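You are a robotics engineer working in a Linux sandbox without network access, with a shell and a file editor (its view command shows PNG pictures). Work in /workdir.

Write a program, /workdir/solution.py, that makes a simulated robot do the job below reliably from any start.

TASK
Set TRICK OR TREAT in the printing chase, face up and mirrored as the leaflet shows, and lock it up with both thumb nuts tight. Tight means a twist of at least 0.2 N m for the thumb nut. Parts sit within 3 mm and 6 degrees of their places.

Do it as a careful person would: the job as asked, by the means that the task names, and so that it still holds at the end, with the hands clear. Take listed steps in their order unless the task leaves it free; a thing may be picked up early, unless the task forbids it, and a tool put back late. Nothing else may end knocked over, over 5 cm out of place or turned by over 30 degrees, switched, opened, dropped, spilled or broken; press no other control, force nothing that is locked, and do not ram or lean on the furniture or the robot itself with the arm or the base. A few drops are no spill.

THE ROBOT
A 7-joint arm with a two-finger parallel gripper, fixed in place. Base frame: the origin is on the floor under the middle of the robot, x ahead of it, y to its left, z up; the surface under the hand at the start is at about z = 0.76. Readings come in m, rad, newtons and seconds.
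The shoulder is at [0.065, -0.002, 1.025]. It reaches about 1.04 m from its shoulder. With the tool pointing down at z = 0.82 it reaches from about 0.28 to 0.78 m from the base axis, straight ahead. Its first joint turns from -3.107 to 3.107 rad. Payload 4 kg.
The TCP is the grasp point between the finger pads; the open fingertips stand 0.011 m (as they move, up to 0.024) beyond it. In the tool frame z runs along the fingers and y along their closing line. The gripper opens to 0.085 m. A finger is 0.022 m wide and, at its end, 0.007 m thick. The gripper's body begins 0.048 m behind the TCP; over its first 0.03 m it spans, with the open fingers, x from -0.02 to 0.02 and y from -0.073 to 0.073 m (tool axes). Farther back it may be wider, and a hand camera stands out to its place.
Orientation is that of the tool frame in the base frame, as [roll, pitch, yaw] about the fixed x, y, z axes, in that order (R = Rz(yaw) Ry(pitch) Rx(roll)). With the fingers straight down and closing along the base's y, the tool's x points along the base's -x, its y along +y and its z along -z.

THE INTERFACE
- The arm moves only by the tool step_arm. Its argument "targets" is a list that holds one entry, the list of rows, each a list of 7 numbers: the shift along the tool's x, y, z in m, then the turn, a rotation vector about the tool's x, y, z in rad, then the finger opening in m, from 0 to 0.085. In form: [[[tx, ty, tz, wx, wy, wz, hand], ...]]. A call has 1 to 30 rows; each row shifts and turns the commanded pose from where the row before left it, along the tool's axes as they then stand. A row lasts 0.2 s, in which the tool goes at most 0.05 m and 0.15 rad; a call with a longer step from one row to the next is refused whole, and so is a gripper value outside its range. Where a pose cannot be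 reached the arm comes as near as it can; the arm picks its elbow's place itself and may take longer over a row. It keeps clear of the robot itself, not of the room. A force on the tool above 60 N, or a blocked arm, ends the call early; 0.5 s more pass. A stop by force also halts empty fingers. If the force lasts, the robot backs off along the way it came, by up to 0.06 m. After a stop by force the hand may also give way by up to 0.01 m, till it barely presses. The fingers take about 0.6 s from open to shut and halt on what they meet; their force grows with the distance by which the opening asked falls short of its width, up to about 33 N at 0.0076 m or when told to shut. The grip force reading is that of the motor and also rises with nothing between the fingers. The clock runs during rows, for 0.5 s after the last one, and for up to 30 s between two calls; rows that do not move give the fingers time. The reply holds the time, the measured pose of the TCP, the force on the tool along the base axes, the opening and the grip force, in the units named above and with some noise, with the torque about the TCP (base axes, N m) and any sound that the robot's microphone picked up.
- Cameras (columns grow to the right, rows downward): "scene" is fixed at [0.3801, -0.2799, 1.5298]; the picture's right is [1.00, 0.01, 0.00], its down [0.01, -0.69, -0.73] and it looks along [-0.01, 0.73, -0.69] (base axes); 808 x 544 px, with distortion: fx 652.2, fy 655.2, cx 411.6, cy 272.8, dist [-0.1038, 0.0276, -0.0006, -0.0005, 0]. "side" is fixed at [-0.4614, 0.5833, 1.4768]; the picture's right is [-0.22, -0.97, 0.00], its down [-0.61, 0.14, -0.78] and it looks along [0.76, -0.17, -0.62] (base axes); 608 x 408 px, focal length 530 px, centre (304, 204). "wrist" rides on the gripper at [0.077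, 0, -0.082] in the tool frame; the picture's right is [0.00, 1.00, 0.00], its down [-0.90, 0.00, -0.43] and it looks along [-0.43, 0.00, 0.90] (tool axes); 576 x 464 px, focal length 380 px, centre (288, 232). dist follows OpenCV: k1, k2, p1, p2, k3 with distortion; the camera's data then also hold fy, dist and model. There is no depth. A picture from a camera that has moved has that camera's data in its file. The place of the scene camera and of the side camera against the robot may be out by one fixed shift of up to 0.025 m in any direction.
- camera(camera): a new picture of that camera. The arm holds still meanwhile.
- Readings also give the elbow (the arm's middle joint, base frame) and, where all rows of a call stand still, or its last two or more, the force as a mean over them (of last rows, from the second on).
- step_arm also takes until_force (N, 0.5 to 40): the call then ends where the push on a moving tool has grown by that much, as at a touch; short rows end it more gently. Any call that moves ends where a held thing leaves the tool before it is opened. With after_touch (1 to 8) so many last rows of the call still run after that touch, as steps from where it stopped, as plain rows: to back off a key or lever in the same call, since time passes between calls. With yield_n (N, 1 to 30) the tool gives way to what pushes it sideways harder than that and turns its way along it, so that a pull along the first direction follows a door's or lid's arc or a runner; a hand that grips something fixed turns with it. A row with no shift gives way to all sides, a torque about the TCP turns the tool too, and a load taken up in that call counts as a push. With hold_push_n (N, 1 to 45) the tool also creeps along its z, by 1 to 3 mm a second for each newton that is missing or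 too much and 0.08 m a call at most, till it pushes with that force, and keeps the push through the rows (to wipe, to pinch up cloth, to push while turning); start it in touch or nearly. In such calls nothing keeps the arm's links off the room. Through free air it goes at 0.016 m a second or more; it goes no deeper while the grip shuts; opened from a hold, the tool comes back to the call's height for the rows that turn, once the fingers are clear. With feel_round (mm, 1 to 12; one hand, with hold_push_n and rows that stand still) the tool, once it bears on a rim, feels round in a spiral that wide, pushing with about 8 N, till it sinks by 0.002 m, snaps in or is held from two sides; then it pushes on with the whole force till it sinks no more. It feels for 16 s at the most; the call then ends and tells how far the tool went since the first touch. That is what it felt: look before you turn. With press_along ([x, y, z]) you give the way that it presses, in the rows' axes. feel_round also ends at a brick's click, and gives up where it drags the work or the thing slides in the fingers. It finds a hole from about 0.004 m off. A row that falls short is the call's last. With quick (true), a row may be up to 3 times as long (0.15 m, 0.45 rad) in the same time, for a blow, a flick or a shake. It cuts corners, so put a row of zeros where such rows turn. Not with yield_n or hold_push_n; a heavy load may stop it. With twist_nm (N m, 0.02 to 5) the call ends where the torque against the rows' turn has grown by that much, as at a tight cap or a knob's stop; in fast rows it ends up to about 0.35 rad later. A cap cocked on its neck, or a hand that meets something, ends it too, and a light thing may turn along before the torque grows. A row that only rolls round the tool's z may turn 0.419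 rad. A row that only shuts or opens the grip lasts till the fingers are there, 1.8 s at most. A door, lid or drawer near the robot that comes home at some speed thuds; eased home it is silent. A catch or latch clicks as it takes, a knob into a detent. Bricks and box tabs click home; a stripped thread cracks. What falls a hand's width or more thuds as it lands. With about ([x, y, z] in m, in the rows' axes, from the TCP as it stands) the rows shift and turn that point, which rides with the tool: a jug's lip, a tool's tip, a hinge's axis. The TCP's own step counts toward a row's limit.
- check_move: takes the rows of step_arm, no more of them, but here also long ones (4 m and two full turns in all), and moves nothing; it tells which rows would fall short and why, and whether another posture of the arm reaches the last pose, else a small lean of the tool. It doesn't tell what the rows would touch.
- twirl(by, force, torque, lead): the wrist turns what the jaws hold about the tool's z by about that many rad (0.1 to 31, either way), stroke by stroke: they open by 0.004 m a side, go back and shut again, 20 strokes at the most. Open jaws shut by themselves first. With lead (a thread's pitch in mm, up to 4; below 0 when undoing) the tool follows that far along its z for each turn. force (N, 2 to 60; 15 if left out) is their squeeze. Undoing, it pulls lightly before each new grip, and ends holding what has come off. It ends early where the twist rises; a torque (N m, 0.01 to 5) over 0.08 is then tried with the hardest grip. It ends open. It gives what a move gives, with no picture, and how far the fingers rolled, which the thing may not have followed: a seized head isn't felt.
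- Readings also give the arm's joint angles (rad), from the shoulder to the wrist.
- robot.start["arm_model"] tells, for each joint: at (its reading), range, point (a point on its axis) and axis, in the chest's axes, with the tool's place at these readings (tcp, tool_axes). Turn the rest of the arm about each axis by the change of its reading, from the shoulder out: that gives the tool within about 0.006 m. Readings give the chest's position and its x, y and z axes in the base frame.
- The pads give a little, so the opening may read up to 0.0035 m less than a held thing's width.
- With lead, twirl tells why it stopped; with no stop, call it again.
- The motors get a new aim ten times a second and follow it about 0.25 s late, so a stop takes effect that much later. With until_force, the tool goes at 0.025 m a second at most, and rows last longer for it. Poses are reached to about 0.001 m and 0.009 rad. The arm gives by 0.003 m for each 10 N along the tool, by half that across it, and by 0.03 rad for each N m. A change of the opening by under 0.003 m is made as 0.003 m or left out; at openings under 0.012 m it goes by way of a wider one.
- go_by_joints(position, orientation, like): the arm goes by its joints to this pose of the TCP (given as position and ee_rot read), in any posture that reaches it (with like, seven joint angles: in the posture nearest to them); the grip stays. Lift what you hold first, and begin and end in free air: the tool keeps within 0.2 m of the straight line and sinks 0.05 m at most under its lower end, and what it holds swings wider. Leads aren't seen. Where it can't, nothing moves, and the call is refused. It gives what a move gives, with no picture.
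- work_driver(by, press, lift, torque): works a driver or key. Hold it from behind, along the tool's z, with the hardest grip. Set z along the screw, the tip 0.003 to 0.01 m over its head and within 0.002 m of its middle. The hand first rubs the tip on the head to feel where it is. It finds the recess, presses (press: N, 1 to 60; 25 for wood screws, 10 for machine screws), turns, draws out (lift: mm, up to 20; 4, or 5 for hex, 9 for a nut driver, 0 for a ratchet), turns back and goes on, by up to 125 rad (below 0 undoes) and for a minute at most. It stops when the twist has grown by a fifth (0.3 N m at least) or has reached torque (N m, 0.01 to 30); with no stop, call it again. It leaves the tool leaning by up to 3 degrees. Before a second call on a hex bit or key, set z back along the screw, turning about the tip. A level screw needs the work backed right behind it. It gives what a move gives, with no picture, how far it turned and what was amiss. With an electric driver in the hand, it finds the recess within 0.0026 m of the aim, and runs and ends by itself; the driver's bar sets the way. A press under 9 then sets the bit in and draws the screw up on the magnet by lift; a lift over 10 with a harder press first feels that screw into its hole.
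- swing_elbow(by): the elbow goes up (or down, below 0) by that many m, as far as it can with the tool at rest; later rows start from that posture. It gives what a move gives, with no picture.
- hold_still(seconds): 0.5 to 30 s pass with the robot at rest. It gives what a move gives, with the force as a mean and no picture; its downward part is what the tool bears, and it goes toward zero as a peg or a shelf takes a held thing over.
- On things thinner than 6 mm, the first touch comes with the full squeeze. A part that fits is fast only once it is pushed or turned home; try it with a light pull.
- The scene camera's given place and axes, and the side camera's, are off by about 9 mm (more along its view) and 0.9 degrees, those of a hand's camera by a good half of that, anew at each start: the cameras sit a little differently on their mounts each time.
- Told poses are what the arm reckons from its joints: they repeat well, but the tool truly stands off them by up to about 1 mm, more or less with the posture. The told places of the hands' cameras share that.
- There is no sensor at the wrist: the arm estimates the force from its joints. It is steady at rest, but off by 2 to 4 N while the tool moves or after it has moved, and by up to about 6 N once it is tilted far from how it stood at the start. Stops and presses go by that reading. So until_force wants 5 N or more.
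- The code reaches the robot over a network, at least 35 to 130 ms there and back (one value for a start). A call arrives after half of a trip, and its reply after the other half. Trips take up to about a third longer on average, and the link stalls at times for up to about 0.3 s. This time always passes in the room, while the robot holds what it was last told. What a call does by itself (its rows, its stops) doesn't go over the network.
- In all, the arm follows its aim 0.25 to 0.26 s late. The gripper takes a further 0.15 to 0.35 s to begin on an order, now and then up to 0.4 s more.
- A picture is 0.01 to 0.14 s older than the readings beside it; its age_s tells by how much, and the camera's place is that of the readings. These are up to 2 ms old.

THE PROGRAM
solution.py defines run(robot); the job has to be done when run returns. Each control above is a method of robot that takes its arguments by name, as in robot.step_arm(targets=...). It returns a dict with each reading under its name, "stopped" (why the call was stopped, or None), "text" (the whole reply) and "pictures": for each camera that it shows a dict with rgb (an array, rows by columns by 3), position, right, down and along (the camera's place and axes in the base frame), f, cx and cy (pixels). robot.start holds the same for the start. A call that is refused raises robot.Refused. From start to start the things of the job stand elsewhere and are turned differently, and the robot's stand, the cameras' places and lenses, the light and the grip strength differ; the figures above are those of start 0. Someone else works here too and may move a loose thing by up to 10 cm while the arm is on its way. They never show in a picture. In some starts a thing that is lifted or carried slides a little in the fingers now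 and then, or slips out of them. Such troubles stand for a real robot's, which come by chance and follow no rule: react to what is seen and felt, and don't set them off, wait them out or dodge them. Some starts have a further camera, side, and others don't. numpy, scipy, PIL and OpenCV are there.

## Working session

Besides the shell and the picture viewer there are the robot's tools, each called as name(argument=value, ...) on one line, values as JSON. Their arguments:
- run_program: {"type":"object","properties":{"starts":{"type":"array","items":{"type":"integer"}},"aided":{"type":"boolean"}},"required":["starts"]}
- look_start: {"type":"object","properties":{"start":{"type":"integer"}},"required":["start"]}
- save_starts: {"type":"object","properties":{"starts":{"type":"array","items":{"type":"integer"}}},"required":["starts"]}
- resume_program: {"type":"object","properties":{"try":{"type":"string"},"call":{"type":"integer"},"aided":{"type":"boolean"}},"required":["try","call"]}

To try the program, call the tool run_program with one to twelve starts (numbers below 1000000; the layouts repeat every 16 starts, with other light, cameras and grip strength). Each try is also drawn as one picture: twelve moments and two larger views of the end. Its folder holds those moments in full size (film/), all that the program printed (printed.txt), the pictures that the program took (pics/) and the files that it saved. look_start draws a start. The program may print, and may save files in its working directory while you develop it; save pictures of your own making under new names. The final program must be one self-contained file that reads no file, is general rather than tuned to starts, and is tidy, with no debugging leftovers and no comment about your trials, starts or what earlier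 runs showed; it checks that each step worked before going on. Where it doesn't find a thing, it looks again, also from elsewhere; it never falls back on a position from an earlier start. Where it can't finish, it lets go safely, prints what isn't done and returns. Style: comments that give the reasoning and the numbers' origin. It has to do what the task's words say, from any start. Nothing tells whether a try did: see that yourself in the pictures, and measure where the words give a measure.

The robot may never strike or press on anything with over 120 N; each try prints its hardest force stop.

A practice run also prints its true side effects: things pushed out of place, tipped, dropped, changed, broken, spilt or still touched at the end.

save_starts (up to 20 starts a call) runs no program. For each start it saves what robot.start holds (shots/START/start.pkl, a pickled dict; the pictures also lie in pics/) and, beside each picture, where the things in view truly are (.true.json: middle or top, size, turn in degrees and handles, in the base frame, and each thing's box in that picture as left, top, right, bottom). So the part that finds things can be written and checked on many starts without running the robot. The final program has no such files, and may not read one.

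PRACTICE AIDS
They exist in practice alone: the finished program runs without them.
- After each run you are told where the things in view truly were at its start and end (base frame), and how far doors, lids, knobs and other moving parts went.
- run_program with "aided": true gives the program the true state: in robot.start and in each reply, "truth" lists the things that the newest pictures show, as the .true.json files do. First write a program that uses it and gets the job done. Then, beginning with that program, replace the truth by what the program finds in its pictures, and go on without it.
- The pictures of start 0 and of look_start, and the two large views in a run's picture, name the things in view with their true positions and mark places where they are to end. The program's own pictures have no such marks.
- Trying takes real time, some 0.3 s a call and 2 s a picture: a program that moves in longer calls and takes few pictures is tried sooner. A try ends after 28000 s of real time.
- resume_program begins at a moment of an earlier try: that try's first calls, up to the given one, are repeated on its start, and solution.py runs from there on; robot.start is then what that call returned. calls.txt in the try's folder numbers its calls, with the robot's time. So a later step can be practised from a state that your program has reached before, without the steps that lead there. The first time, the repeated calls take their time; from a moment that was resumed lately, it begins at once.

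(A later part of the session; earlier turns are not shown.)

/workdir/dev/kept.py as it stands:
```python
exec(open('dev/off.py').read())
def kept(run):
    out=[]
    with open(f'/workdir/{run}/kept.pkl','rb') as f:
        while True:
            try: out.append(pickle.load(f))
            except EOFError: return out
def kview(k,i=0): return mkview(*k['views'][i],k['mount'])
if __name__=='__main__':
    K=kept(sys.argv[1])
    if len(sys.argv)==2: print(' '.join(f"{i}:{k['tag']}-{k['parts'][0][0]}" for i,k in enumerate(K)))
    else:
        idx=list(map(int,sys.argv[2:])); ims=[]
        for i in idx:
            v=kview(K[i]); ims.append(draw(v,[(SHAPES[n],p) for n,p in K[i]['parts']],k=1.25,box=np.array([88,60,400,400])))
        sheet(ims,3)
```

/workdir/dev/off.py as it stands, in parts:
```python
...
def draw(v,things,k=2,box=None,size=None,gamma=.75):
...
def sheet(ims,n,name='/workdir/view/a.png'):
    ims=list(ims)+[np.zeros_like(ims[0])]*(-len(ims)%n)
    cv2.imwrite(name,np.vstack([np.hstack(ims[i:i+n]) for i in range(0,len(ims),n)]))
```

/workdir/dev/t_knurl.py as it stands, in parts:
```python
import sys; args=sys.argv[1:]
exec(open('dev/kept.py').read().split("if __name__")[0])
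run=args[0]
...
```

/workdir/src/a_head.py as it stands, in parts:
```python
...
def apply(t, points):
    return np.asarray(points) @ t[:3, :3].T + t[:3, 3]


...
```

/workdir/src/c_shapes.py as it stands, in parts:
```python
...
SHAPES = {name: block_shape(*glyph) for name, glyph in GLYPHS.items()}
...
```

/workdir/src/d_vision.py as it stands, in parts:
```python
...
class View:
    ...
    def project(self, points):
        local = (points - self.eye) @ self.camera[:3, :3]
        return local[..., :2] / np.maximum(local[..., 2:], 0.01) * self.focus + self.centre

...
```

```bash
cd /workdir && grep -n "pick nut" runs/020_start27/log.txt | cut -c1-80; awk '/pick nut/{n++} n>=2' runs/020_start27/log.txt | grep -v "^   stop step" | sed 's/  */ /g' | cut -c1-135 | head -60
```

```text
270:pick nut lean 1 last True tilt 0 t=993 #570 seen nut 0.87 [-0.68 -0.09  0.3 
289:pick nut lean 1 last True tilt 0 t=1223 #594 seen nut 0.79 [-0.66  1.98  0.1
322:pick nut lean 1 last True tilt 1 t=1275 #628 seen nut 0.84 [ 0.1   0.02  0.4
pick nut lean 1 last True tilt 0 t=1223 #594 seen nut 0.79 [-0.66 1.98 0.13 0.02 -0.02 0.03]
 width 25.9 of 25.4 [-0.28 -0.1 -0.08 -0.03 0.22 -0.22] [-3.8 -1.1 0.6]
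 in hand 0.68 [-0.51 0.02 -0.04 -0. -0.02 -0. ] or 0.84 [ 0.1 0.07 -2.15 -0.1 -1.48 0.01]
 SLID
 chase 0.52 [-0. 0.27 -0.05 0. -0. -0.05]
 part [ 0.65 -0.28 29.42 -1.33 0.62 0.17] room 4.9
 in hand 0.82 [ 0.07 -0.01 0.01 -0.03 0.02 -0. ] or 0.85 [-0.39 0.04 0.85 -0.08 0.37 -0. ]
 chase 0.61 [ 0.04 0.84 -0.03 0. -0. -0.18]
 part [ 0.28 -0.62 13.27 -0.2 -0.18 0.32] room 4.9
 down #604 [-0.14 0.65 7.06 -0.02 -0.08 -0.13] [-2.9 -0.4 4.7]
 in hand 0.79 [-0.07 -0.12 0. -0. 0. -0. ] or 0.83 [-1.36 -0.06 2.46 -0.08 2.63 -0.01]
 chase 0.66 [-0.29 0.54 -0.03 0. -0. -0.23]
 part [ 0.15 -0.95 13.12 -0.1 -0.13 0.04] room 4.9
 down #607 [-0.14 -0.54 7.11 -0.02 -0.09 0.1 ] [-2.6 -0.7 4.1]
 in hand 0.77 [-0.01 0.03 0.01 0.01 -0. 0. ] or 0.84 [-0.7 0.12 1.58 0.01 2.42 -0. ]
 chase 0.45 [ 0.14 0.79 -0.01 0. -0. -0.2 ]
 part [ 0.08 -0.95 7.13 -0.11 -0.12 0.23] room 4.9
 down #610 [ 0. -0.88 7.13 -0.07 -0.05 0.3 ] [-2.5 1.5 3. ]
 resync [ 1.96 -0.69 0.02 -0.12 0.18 -0.22]
 in hand 0.78 [-0.07 -0.06 0.01 -0.02 -0.02 -0. ] or 0.85 [-1.25 0.16 2.23 -0.03 2.4 -0. ]
 chase 0.55 [-0.14 -2.1 -0.01 -0. 0. 0.2 ]
 part [ 0.43 3.2 12.5 -0.21 -0.12 -0.42] room 4.9
 down #613 [-0.32 -0.31 7.13 0.35 0.15 -0. ] [-3.9 -2.4 2.9]
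FAILED the nut didn't go down into its place #613 t=1248
 in hand 0.71 [ 0.35 0.08 0.03 -0.06 -0.02 -0.01] or 0.88 [-0.45 0.11 1.2 -0.06 -1.64 -0. ]
 SLID
 down [ 0.32 -0.41 0.35 0.1 0.14 0.03] [-2.2 -2.5 3.3]
 put nut 0.81 [ 0.5 0.16 -2.16 0.11 -0.49 4.03]
pick nut lean 1 last True tilt 1 t=1275 #628 seen nut 0.84 [ 0.1 0.02 0.44 -0.04 -0.01 -0.12]
 width 25.6 of 25.4 [-0.19 0.03 -0.19 0.08 0.1 0.04] [-3.4 -0.8 1.5]
 in hand 0.78 [-0.43 -0.06 -0.04 -0.05 0.01 -0. ] or 0.85 [ 0. -0.06 -1.11 -0.13 -0.3 0.01]
 chase 0.53 [ 0.53 -0.82 0. -0. -0. -0.06]
 part [ 0.39 0.93 27.85 0.04 -0.19 0.2 ] room 7.4
 in hand 0.78 [-0.05 -0.07 -0.01 -0.01 0.01 -0. ] or 0.83 [ 0.92 -0.05 -1.51 -0.1 -0. 0. ]
 chase 0.75 [ 0.77 0.81 -0.01 0. -0. -0.51]
 part [-0.37 0.27 13.29 -0.01 -0.19 0.74] room 7.4
 down #640 [ 0. -0.09 4.89 -0.18 -0.08 0.25] [-3.8 -0.8 2.9]
 twirl #641 0.3 14.99 None
 twirl #642 0.3 29.98 None
 stop twirl the twist at the wrist rose to the torque asked for [-2.8 -0.2 0.5]
 twirl #643 0.3 38.03 the twist at the wrist rose to the torque asked for
 snug 0.506 None
 chase 0.54 [ 0.69 -0.67 -0.02 -0. -0. -0.12]
 set nut nut 0.83 [-2.96 0.57 0. -0. 0.01 -0.45]
FAILED the nut doesn't sit right #648 t=1481
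stock: missing ['nut'] []
stock: missing ['nut'] []
 resync [ 0.73 1.33 0.07 -0.13 0.08 0.06]
stock: missing ['nut'] []
FAILED the nut wasn't found #768 t=1681
stock: missing ['nut'] []
stock: missing ['nut'] []
FAILED the nut wasn't found #881 t=1900
stock: missing ['nut'] []
 resync [ 1.29 -0.6 -0.63 -0.17 0.06 -0.1 ]
 resync [ 0.99 0.88 -1.29 0.39 -0.17 0.13]
stock: missing ['nut'] []
FAILED the nut wasn't found #992 t=2110
stock: missing ['nut'] []
stock: missing ['nut'] []
```

```bash
cd /workdir && awk '/pick lock/{n++} n>=1' runs/020_start22/log.txt | grep -v "^   stop step" | sed 's/  */ /g' | cut -c1-125 | grep -E "pick|down|part|FAILED|SLID|set" | head -34 | grep -v "set [A-Zpb]"; grep -B1 -m1 "FAILED the lock" runs/020_start22/log.txt >/dev/null; grep -E "^  set" runs/020_start22/log.txt | sed -n '17,32p' | awk '{printf "%s %s %s %s| ", $2,$4,$5,$6}'
```

```text
pick lock lean 0 last False tilt 24 t=1193 #701 seen lock 0.57 [-0.82 0.52 0.39 0.16 0.2 -0.21]
 down [-0.33 0.75 0.78 0.03 -0.06 -0.14] [0.2 1.7 3.2]
pick lock lean 0 last True tilt 0 t=1240 #725 seen lock 0.68 [-0.63 0.12 -0.32 -0.03 0.17 0.05]
 part [ 0.43 -0.64 39.82 0.09 -0.01 -0.15] room 3.1
 part [ 0.04 0.1 28.09 0.17 0.03 0.06] room 3.1
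 down #735 [ 0.17 0.5 19.29 -0.02 0.37 0.05] [0.4 0.5 0.4]
 part [ 0.12 -1.3 28.56 -0.26 -0.33 0.4 ] room 2.8
 down #738 [ 0.2 -0.32 9.55 0.24 -0.39 -0.03] [1.7 0.4 0.1]
 part [-0.02 -0.8 28.37 -0.14 -0.03 -0.17] room 2.9
 down #741 [ 0.54 0.25 9.06 -0.35 -0.02 -0.16] [0.3 0. 0.1]
 part [-0.26 0.27 28.32 0.29 0.12 0.05] room 2.8
 down #744 [-0.49 0.04 19.62 0.29 0.16 0.09] [0.2 0.1 1.1]
FAILED the lock didn't go down into its place #744 t=1271
 down [ 0.65 0.72 -0.12 0.42 0.06 -0.07] [-0.2 -1.2 3.4]
bar 0.76 [ 0.48| bar 0.8 [-0.18 -0.12| K 0.82 [ 0.63| C 0.85 [ 0.95| I 0.83 [ 0.54| R 0.86 [ 0.55| T 0.9 [ 0.89| pumpkin 0.83 [ 0.7| R 0.83 [ 0.6| O 0.77 [ 0.57| bat 0.85 [ 0.69| T 0.88 [ 0.72| A 0.82 [ 0.87| E 0.86 [ 0.86| R 0.82 [ 0.66| T 0.84 [ 1.32| 
```

```bash
cd /workdir && for s in 17 20 22 25 27; do echo == $s; grep -B1 -E "FAILED the .* (isn't lying|didn't stay)" runs/020_start$s/log.txt | grep -vE "^--|FAILED" | sed 's/  */ /g' | cut -c1-120 | head -5; done; echo; grep -B4 "slipped\|fingers shut" runs/020_start25/log.txt runs/020_start17/log.txt -h | grep -E "pick|FAILED|width|stop|in hand" | sed 's/  */ /g' | cut -c1-150
```

```text
== 17
pick R lean 0 last False tilt 36 t=778 #453 seen R 0.59 [ 0.24 -0.68 0.89 0.56 0.82 -179.88]
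pick R lean 0 last False tilt 36 t=829 #480 seen R 0.62 [ 0.31 -0.8 -0.05 -0.56 -0.79 179.37]
pick R lean 0 last True tilt 1 t=923 #528 seen R 0.25 [ 1.54 -0.55 -0.59 -0. -0. -0.56]
== 20
pick A lean 2 last True tilt 2 t=702 #393 seen A 0.84 [ 0.02 -1.81 -0.34 2.28 -6.41 -179.01]
pick E lean 5 last True tilt 4 t=839 #466 seen E 0.76 [ 0.07 3.14 -0.84 7.13 -11.81 172.04]
 put R 0.58 [ -0.55 1.1 3.98 5.52 3.26 -10.49]
== 22
pick A lean 0 last True tilt 6 t=583 #335 seen A 0.02 [-0.07 -0.05 0.01 -0. -0. 0.03]
 put T 0.57 [ 0.64 -0.64 -2.07 0.09 -0.35 0.26]
pick T lean 90 last False tilt 42 t=825 #481 seen T 0.31 [1.34 0.6 0.58 0. 0. 0.26]
pick T lean 90 last False tilt 36 t=863 #505 seen T 0.29 [ 1.03 0.58 -0.14 -0.02 0.02 0.84]
pick T lean 90 last False tilt 36 t=902 #529 seen T 0.31 [ 1.34 0.61 -0.01 -0.02 0.01 1.12]
== 25
 put C -0.25 [ 3.06 1.08 -12.05 -2.77 17.11 177.28]
== 27
pick bat lean 1 last True tilt 1 t=558 #314 seen bat 0.24 [ 0.61 -1.19 0.16 1.49 0.21 -174.96]
pick A lean 1 last True tilt 1 t=743 #421 seen A 0.23 [ -0.25 -2.05 0.85 1.53 0.17 -179.36]

pick R lean 0 last True tilt 0 t=428 #238 seen R 0.83 [-0.86 0. -0.67 -0.02 0.07 0.33]
 width 30.0 of 30.0 [-0.08 -0.17 -0.26 -0.06 -0.07 -0.13] [ 0.1 -1.5 1.9]
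 stop step_arm stopped in row 12: the held thing left the tool; the commanded pose is now the measured one [-1.2 -1.4 1.5]
FAILED the part slipped out of the fingers #244 t=438
pick E lean 0 last True tilt 0 t=861 #490 seen E 0.89 [ 0.08 0.21 0.59 0. 0.01 -0.34]
 width 30.0 of 30.0 [-0.19 -0.21 0.06 -0.09 0.02 0.08] [-0.5 -1.8 1.5]
 stop step_arm stopped in row 5: the held thing left the tool; the commanded pose is now the measured one [ 1.6 -0.8 0.5]
FAILED the part slipped out of the fingers #498 t=876
pick R lean 15 last False tilt 11 t=946 #544 seen R 0.88 [-0.05 0.01 -0.25 0.01 -0.01 -0.52]
 width 22.0 of 22.000000000000004 [ 0.49 -0.13 -0.49 0.01 0.14 -0.12] [-0.5 -1. 1.3]
 stop step_arm stopped in row 3: the held thing left the tool; the commanded pose is now the measured one [-0.5 0.6 1. ]
FAILED the part slipped out of the fingers #552 t=961
pick R lean 0 last True tilt 0 t=1005 #578 seen R 0.86 [ 0.13 -0.78 -0.06 0.01 -0.01 -0.2 ]
 width 30.0 of 30.0 [-0.07 -0.03 -0.46 -0.06 0.2 -0.15] [ 2. -1. 0.3]
 stop step_arm stopped in row 6: the held thing left the tool; the commanded pose is now the measured one [-0.2 -1.8 0. ]
FAILED the part slipped out of the fingers #583 t=1012
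pick nut lean 64 last False tilt 21 t=1481 #738 seen nut 0.75 [-0.44 -0.13 0.41 -0.04 0.03 -0.82]
 width 26.0 of 25.400000000000002 [ 0.03 -0.12 -0.17 -0.31 0.07 0.03] [ 1.5 -1.7 1.5]
 stop step_arm stopped in row 5: the held thing left the tool; the commanded pose is now the measured one [-0.2 -0.7 1.1]
FAILED the part slipped out of the fingers #743 t=1488
pick nut lean 66 last False tilt 19 t=1573 #788 seen nut 0.85 [-0.18 -0.04 -0.95 0.05 -0.01 0.85]
 width 26.0 of 25.4 [ 0.34 0.53 0.06 0.07 -0.11 0.17] [ 2.9 -1.5 1.6]
 stop step_arm stopped in row 7: the held thing left the tool; the commanded pose is now the measured one [-0.4 -0.7 0.8]
FAILED the part slipped out of the fingers #793 t=1580
pick K lean 0 last True tilt 0 t=195 #105 seen K 0.8 [-0.89 -0.84 -0.57 -0.03 0. 0.03]
FAILED the fingers shut to 20 mm, not 30 #109 t=200
```

```bash
cd /workdir && export OMP_NUM_THREADS=1 OPENCV_FOR_THREADS_NUM=1; grep -E "^pick (A|E|R)|^  put (A|E|R)" runs/020_start20/log.txt | sed 's/  */ /g' | cut -c1-110; grep -m1 ^stock runs/020_start20/log.txt | tr -d "',"; rm -f view/a.png; cat > dev/at.py <<'EOF'
# at.py run:pattern ...   draws the kept picture that belongs to the n-th log line matching
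import sys; args=sys.argv[1:]
exec(open('dev/kept.py').read().split("if __name__")[0])
TAG={'pick':'pick ','put':'  put ','set':'  set ','hover':'  in hand'}
ims=[];cache={}
for a in args:
    run,tag,pat=a.split(':'); run='runs/'+run
    if run not in cache: cache={run:kept(run)}
    K=[k for k in cache[run] if k['tag']==tag or tag=='hover' and k['tag']=='hand']
    L=[l for l in open(run+'/log.txt') if l.startswith(TAG[tag])]
    i=int(pat[1:]) if pat[0]=='@' else next(i for i,l in enumerate(L) if pat in l); k=K[i]
    v=kview(k); n,p=k['parts'][0]; c=v.project(apply(p,SHAPES[n].middle)); h=100 if n not in('bar','lock') else 200
    im=draw(v,[(SHAPES[n],p)],k=190/h,box=np.array([c[0]-h,c[1]-h,2*h,2*h])); cv2.putText(im,a[4:],(4,14),0,.5,(255,255,255)); ims.append(im)
sheet(ims,4)
EOF
python3 dev/at.py 020_start17:pick:#453 020_start17:pick:#528 020_start20:pick:#393 020_start20:pick:#466 "020_start20:put:R 0.58" "020_start22:put:T 0.57" 020_start22:pick:#481 020_start22:pick:#335 "020_start25:put:C -0.25" 020_start27:pick:#314 020_start27:pick:#421 020_start17:pick:#105
```

```text
pick R lean 0 last True tilt 0 t=371 #207 seen R 0.85 [ 0.12 -0.22 -0.09 -0.07 -0.05 0.29]
pick R lean 1 last True tilt 7 t=522 #288 seen R 0.84 [-0.3 -0.36 -0.46 -0.07 0.07 0.02]
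pick A lean 18 last False tilt 6 t=672 #377 seen A 0.79 [ 0.44 0.64 -0.16 -0.05 -0. -1.16]
 put A 0.81 [ -0.62 -0.29 -0.8 -1.19 3.24 179.89]
pick A lean 2 last True tilt 2 t=702 #393 seen A 0.84 [ 0.02 -1.81 -0.34 2.28 -6.41 -179.01]
pick A lean 0 last True tilt 0 t=755 #422 seen A 0.83 [ 0.36 0.17 -0.31 -0. -0.01 -0.02]
pick E lean 14 last False tilt 33 t=799 #446 seen E 0.7 [ 0.26 0.09 0.07 0.01 -0.03 -0.26]
 put E 0.82 [ 1.06 -6.7 1.2 -3.6 5.92 -172.74]
pick E lean 5 last True tilt 4 t=839 #466 seen E 0.76 [ 0.07 3.14 -0.84 7.13 -11.81 172.04]
pick E lean 0 last True tilt 0 t=885 #493 seen E 0.86 [ 0.08 0.02 0.12 -0.02 -0.01 0.14]
pick R lean 20 last False tilt 31 t=929 #518 seen R 0.89 [-0.15 0.54 -0.47 -0.02 -0.07 -1.92]
 put R 0.58 [ -0.55 1.1 3.98 5.52 3.26 -10.49]
pick R lean 0 last True tilt 0 t=1001 #558 seen R 0.83 [-0.56 -0.49 0.04 0. 0.04 0.08]
stock: missing [] [(T 0.86 0) (T 0.84 0) (C 0.83 0) (O 0.8 0) (pumpkin 0.81 0) (A 0.8 18) (R 0.84 1) (lock 0.76 0) (nut 0.77 135) (E 0.83 14) (T 0.86 0) (K 0.8 1) (R 0.88 0) (R 0.75 20) (I 0.88 0) (bat 0.81 19) (bar 0.86 0) (bar 0.88 0) (nut 0.82 0)]
```

View /workdir/view/a.png

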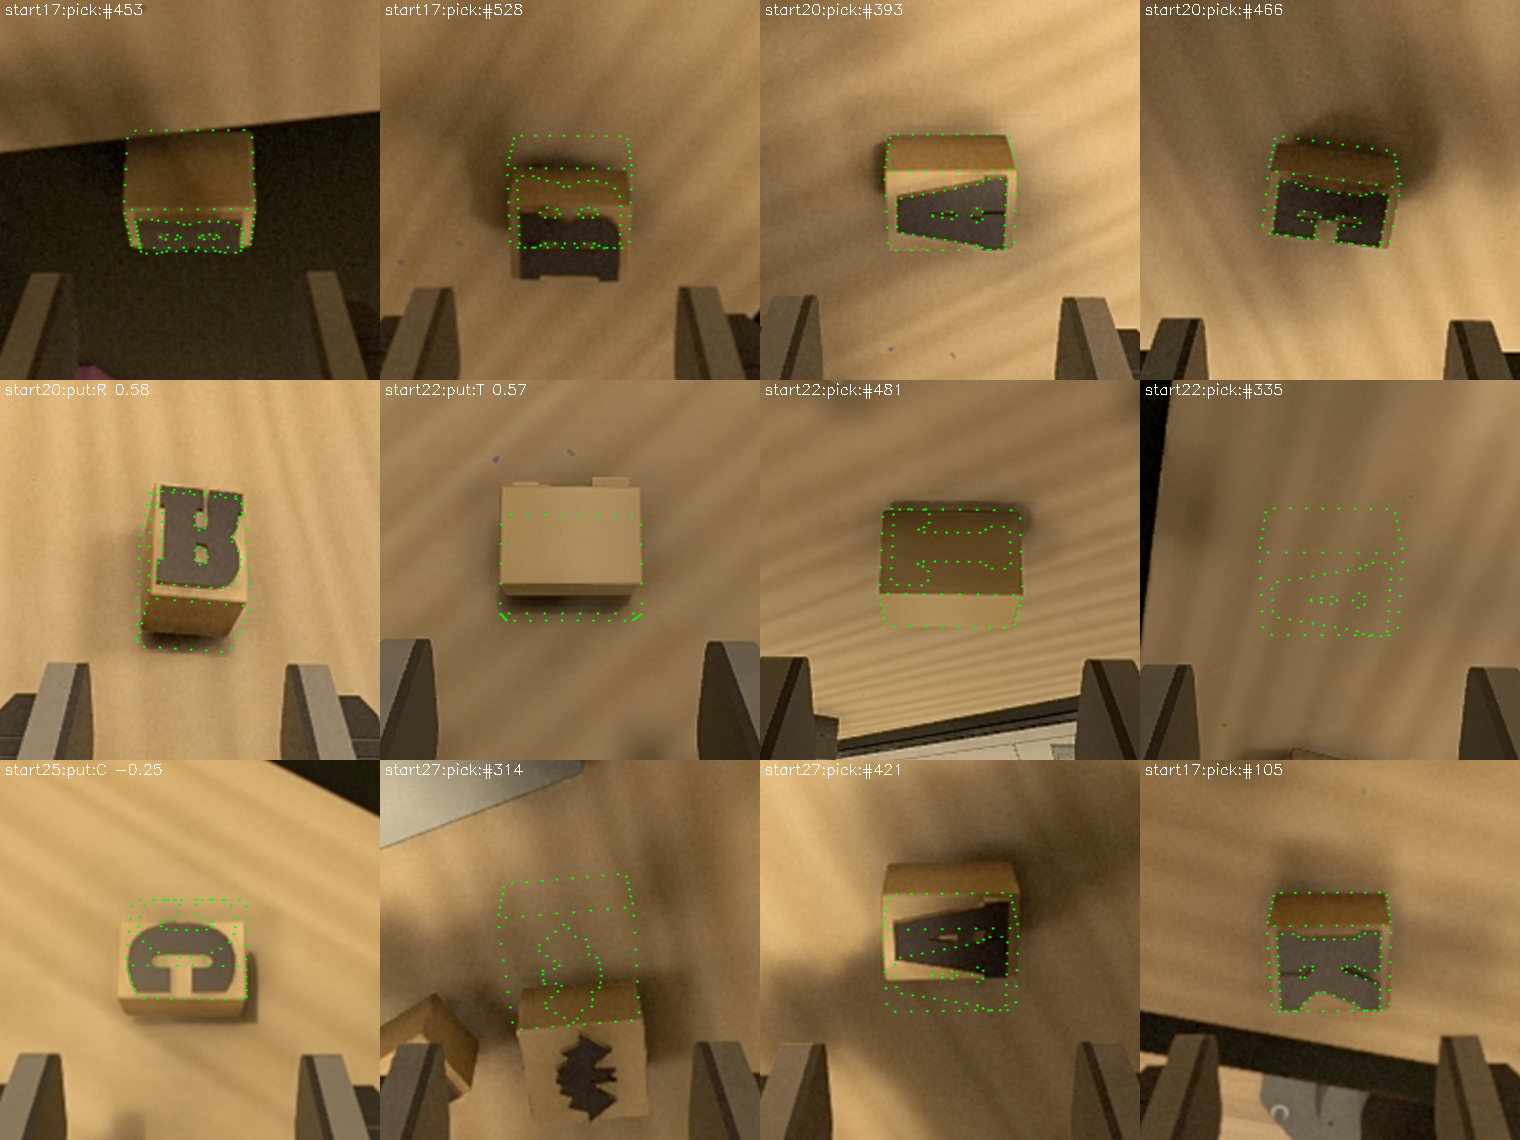

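```bash
cd /workdir && export OMP_NUM_THREADS=1 OPENCV_FOR_THREADS_NUM=1; cat > dev/slid.py <<'EOF'
import sys,glob,re,numpy as np
for r in sorted(glob.glob(f'/workdir/runs/{sys.argv[1]}*')):
    L=open(r+'/log.txt').read().split('\n'); i=-1; out=[]
    for j,l in enumerate(L):
        if l.startswith('pick'): name=l.split()[1]; last=l.split()[5][0]
        if l.startswith('  in hand'):
            i+=1
            v=[float(x) for x in re.findall(r'-?\d+\.?\d*',l)]
            if 'SLID' in L[j+1]: out.append(f"@{i} {name}{last} {v[0]:.2f}>{v[7]:.2f} ({v[8]:.1f},{v[10]:.1f},{v[12]:.0f})")
    print(r[-7:],' | '.join(out))
EOF
python3 dev/slid.py 020
```

```text
start17 @0 barT 0.73>0.82 (-1.4,2.2,-1) | @1 barT 0.70>0.81 (1.8,-3.4,1) | @6 CF 0.56>0.67 (1.7,-1.8,2) | @7 CT 0.54>0.63 (-1.5,-0.3,-3) | @21 batF 0.63>0.77 (-0.5,3.2,10) | @22 batT 0.53>0.68 (0.4,-1.1,2) | @24 TT 0.60>0.69 (-0.6,3.6,1) | @31 RF 0.77>0.96 (1.1,3.6,16) | @34 TT 0.62>0.73 (-1.4,0.3,1) | @38 nutT 0.76>0.85 (-0.2,0.1,3) | @39 nutT 0.75>0.84 (-2.0,3.3,1) | @41 nutT 0.75>0.86 (-0.8,2.3,3)
start20 @20 OT 0.61>0.71 (1.0,-2.1,-1) | @26 AF 0.74>0.84 (2.2,5.2,22) | @29 EF 0.76>0.89 (-2.3,5.7,15) | @32 RF 0.27>0.42 (1.5,-2.6,-7) | @42 nutF 0.58>0.81 (-4.3,4.7,-2)
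start22 @6 CT 0.60>0.68 (0.6,-2.0,-1) | @27 ET 0.63>0.72 (-0.7,-0.6,-2) | @31 TF 0.76>0.94 (-4.5,1.2,-17) | @43 lockT 0.57>0.65 (0.9,-1.6,0)
start23 @2 barF 0.59>0.86 (-0.9,7.8,-4) | @15 pumpkinF 0.49>0.79 (1.5,1.6,17) | @22 batT 0.56>0.68 (-0.4,0.3,2) | @37 nutF 0.64>0.84 (-2.0,0.1,-4) | @41 nutF 0.69>0.90 (-1.3,-4.0,-9)
start25 @0 barT 0.59>0.78 (-2.2,2.9,-4) | @1 barT 0.72>0.82 (1.2,-1.8,1) | @2 barT 0.74>0.83 (-0.8,1.4,-0) | @6 CF 0.74>0.83 (-3.3,3.9,-0) | @7 CF 0.71>0.79 (3.8,0.9,11) | @16 pumpkinT 0.14>0.57 (0.3,3.2,-1) | @20 OT 0.53>0.61 (-1.9,2.5,-1) | @22 batF 0.71>0.89 (-2.0,2.5,-3) | @40 nutT 0.80>0.89 (-0.8,-0.0,-2) | @42 nutF 0.60>0.70 (-2.0,5.0,2) | @43 nutF 0.41>0.86 (1.6,5.3,14) | @45 nutT 0.74>0.85 (2.2,-2.9,3)
start27 @4 KT 0.62>0.71 (0.8,-0.8,2) | @20 OT 0.51>0.63 (0.3,-1.8,-3) | @21 batF 0.55>0.63 (0.3,-0.6,1) | @26 AF 0.76>0.85 (2.3,1.6,19) | @38 nutT 0.78>0.86 (-1.1,1.2,-1) | @39 nutT 0.68>0.84 (0.1,-2.1,-1) | @44 nutT 0.71>0.88 (-0.5,1.2,-2)
```

```bash
cd /workdir && export OMP_NUM_THREADS=1 OPENCV_FOR_THREADS_NUM=1; rm -f view/a.png; python3 dev/at.py 020_start17:hover:@21 020_start17:hover:@31 020_start20:hover:@26 020_start20:hover:@29 020_start20:hover:@32 020_start22:hover:@31 020_start23:hover:@2 020_start23:hover:@15 020_start25:hover:@7 020_start25:hover:@16 020_start25:hover:@43 020_start27:hover:@26;  for s in 17 20 22 23 25 27; do awk '/^pick/{n=$2;f=$6} /SLID/{s="S"} /^  down \[/{if(f=="False") printf "%s%s %s | ", n,s,$0; s=""} /^  width/{s=""}' runs/020_start$s/log.txt | sed 's/\[ */[/g; s/  */ /g' | tr '|' '\n' | awk 'NF{printf "%s z%s  ", $1,$5}'; echo; done
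```

```text
CS z3.92  batS z0.13  A z-0.57  RS z0.64  
bar z-1.4  I z-0.63  AS z-0.37  ES z-1.17  RS z1.47  nut z-0.2  nutS z-2.12  
E z2.28  TS z-2.16  T z-0.03  lock z0.78  
barS z-0.33  pumpkinS z1.41  nut z-0.21  nutS z-1.76  nut z-1.44  nutS z-1.18  
CS z-2.64  CS z2.46  batS z-1.37  T z-0.83  nutS z-1.92  nutS z-2.56  
I z0.17  batS z1.2  AS z0.94  
```

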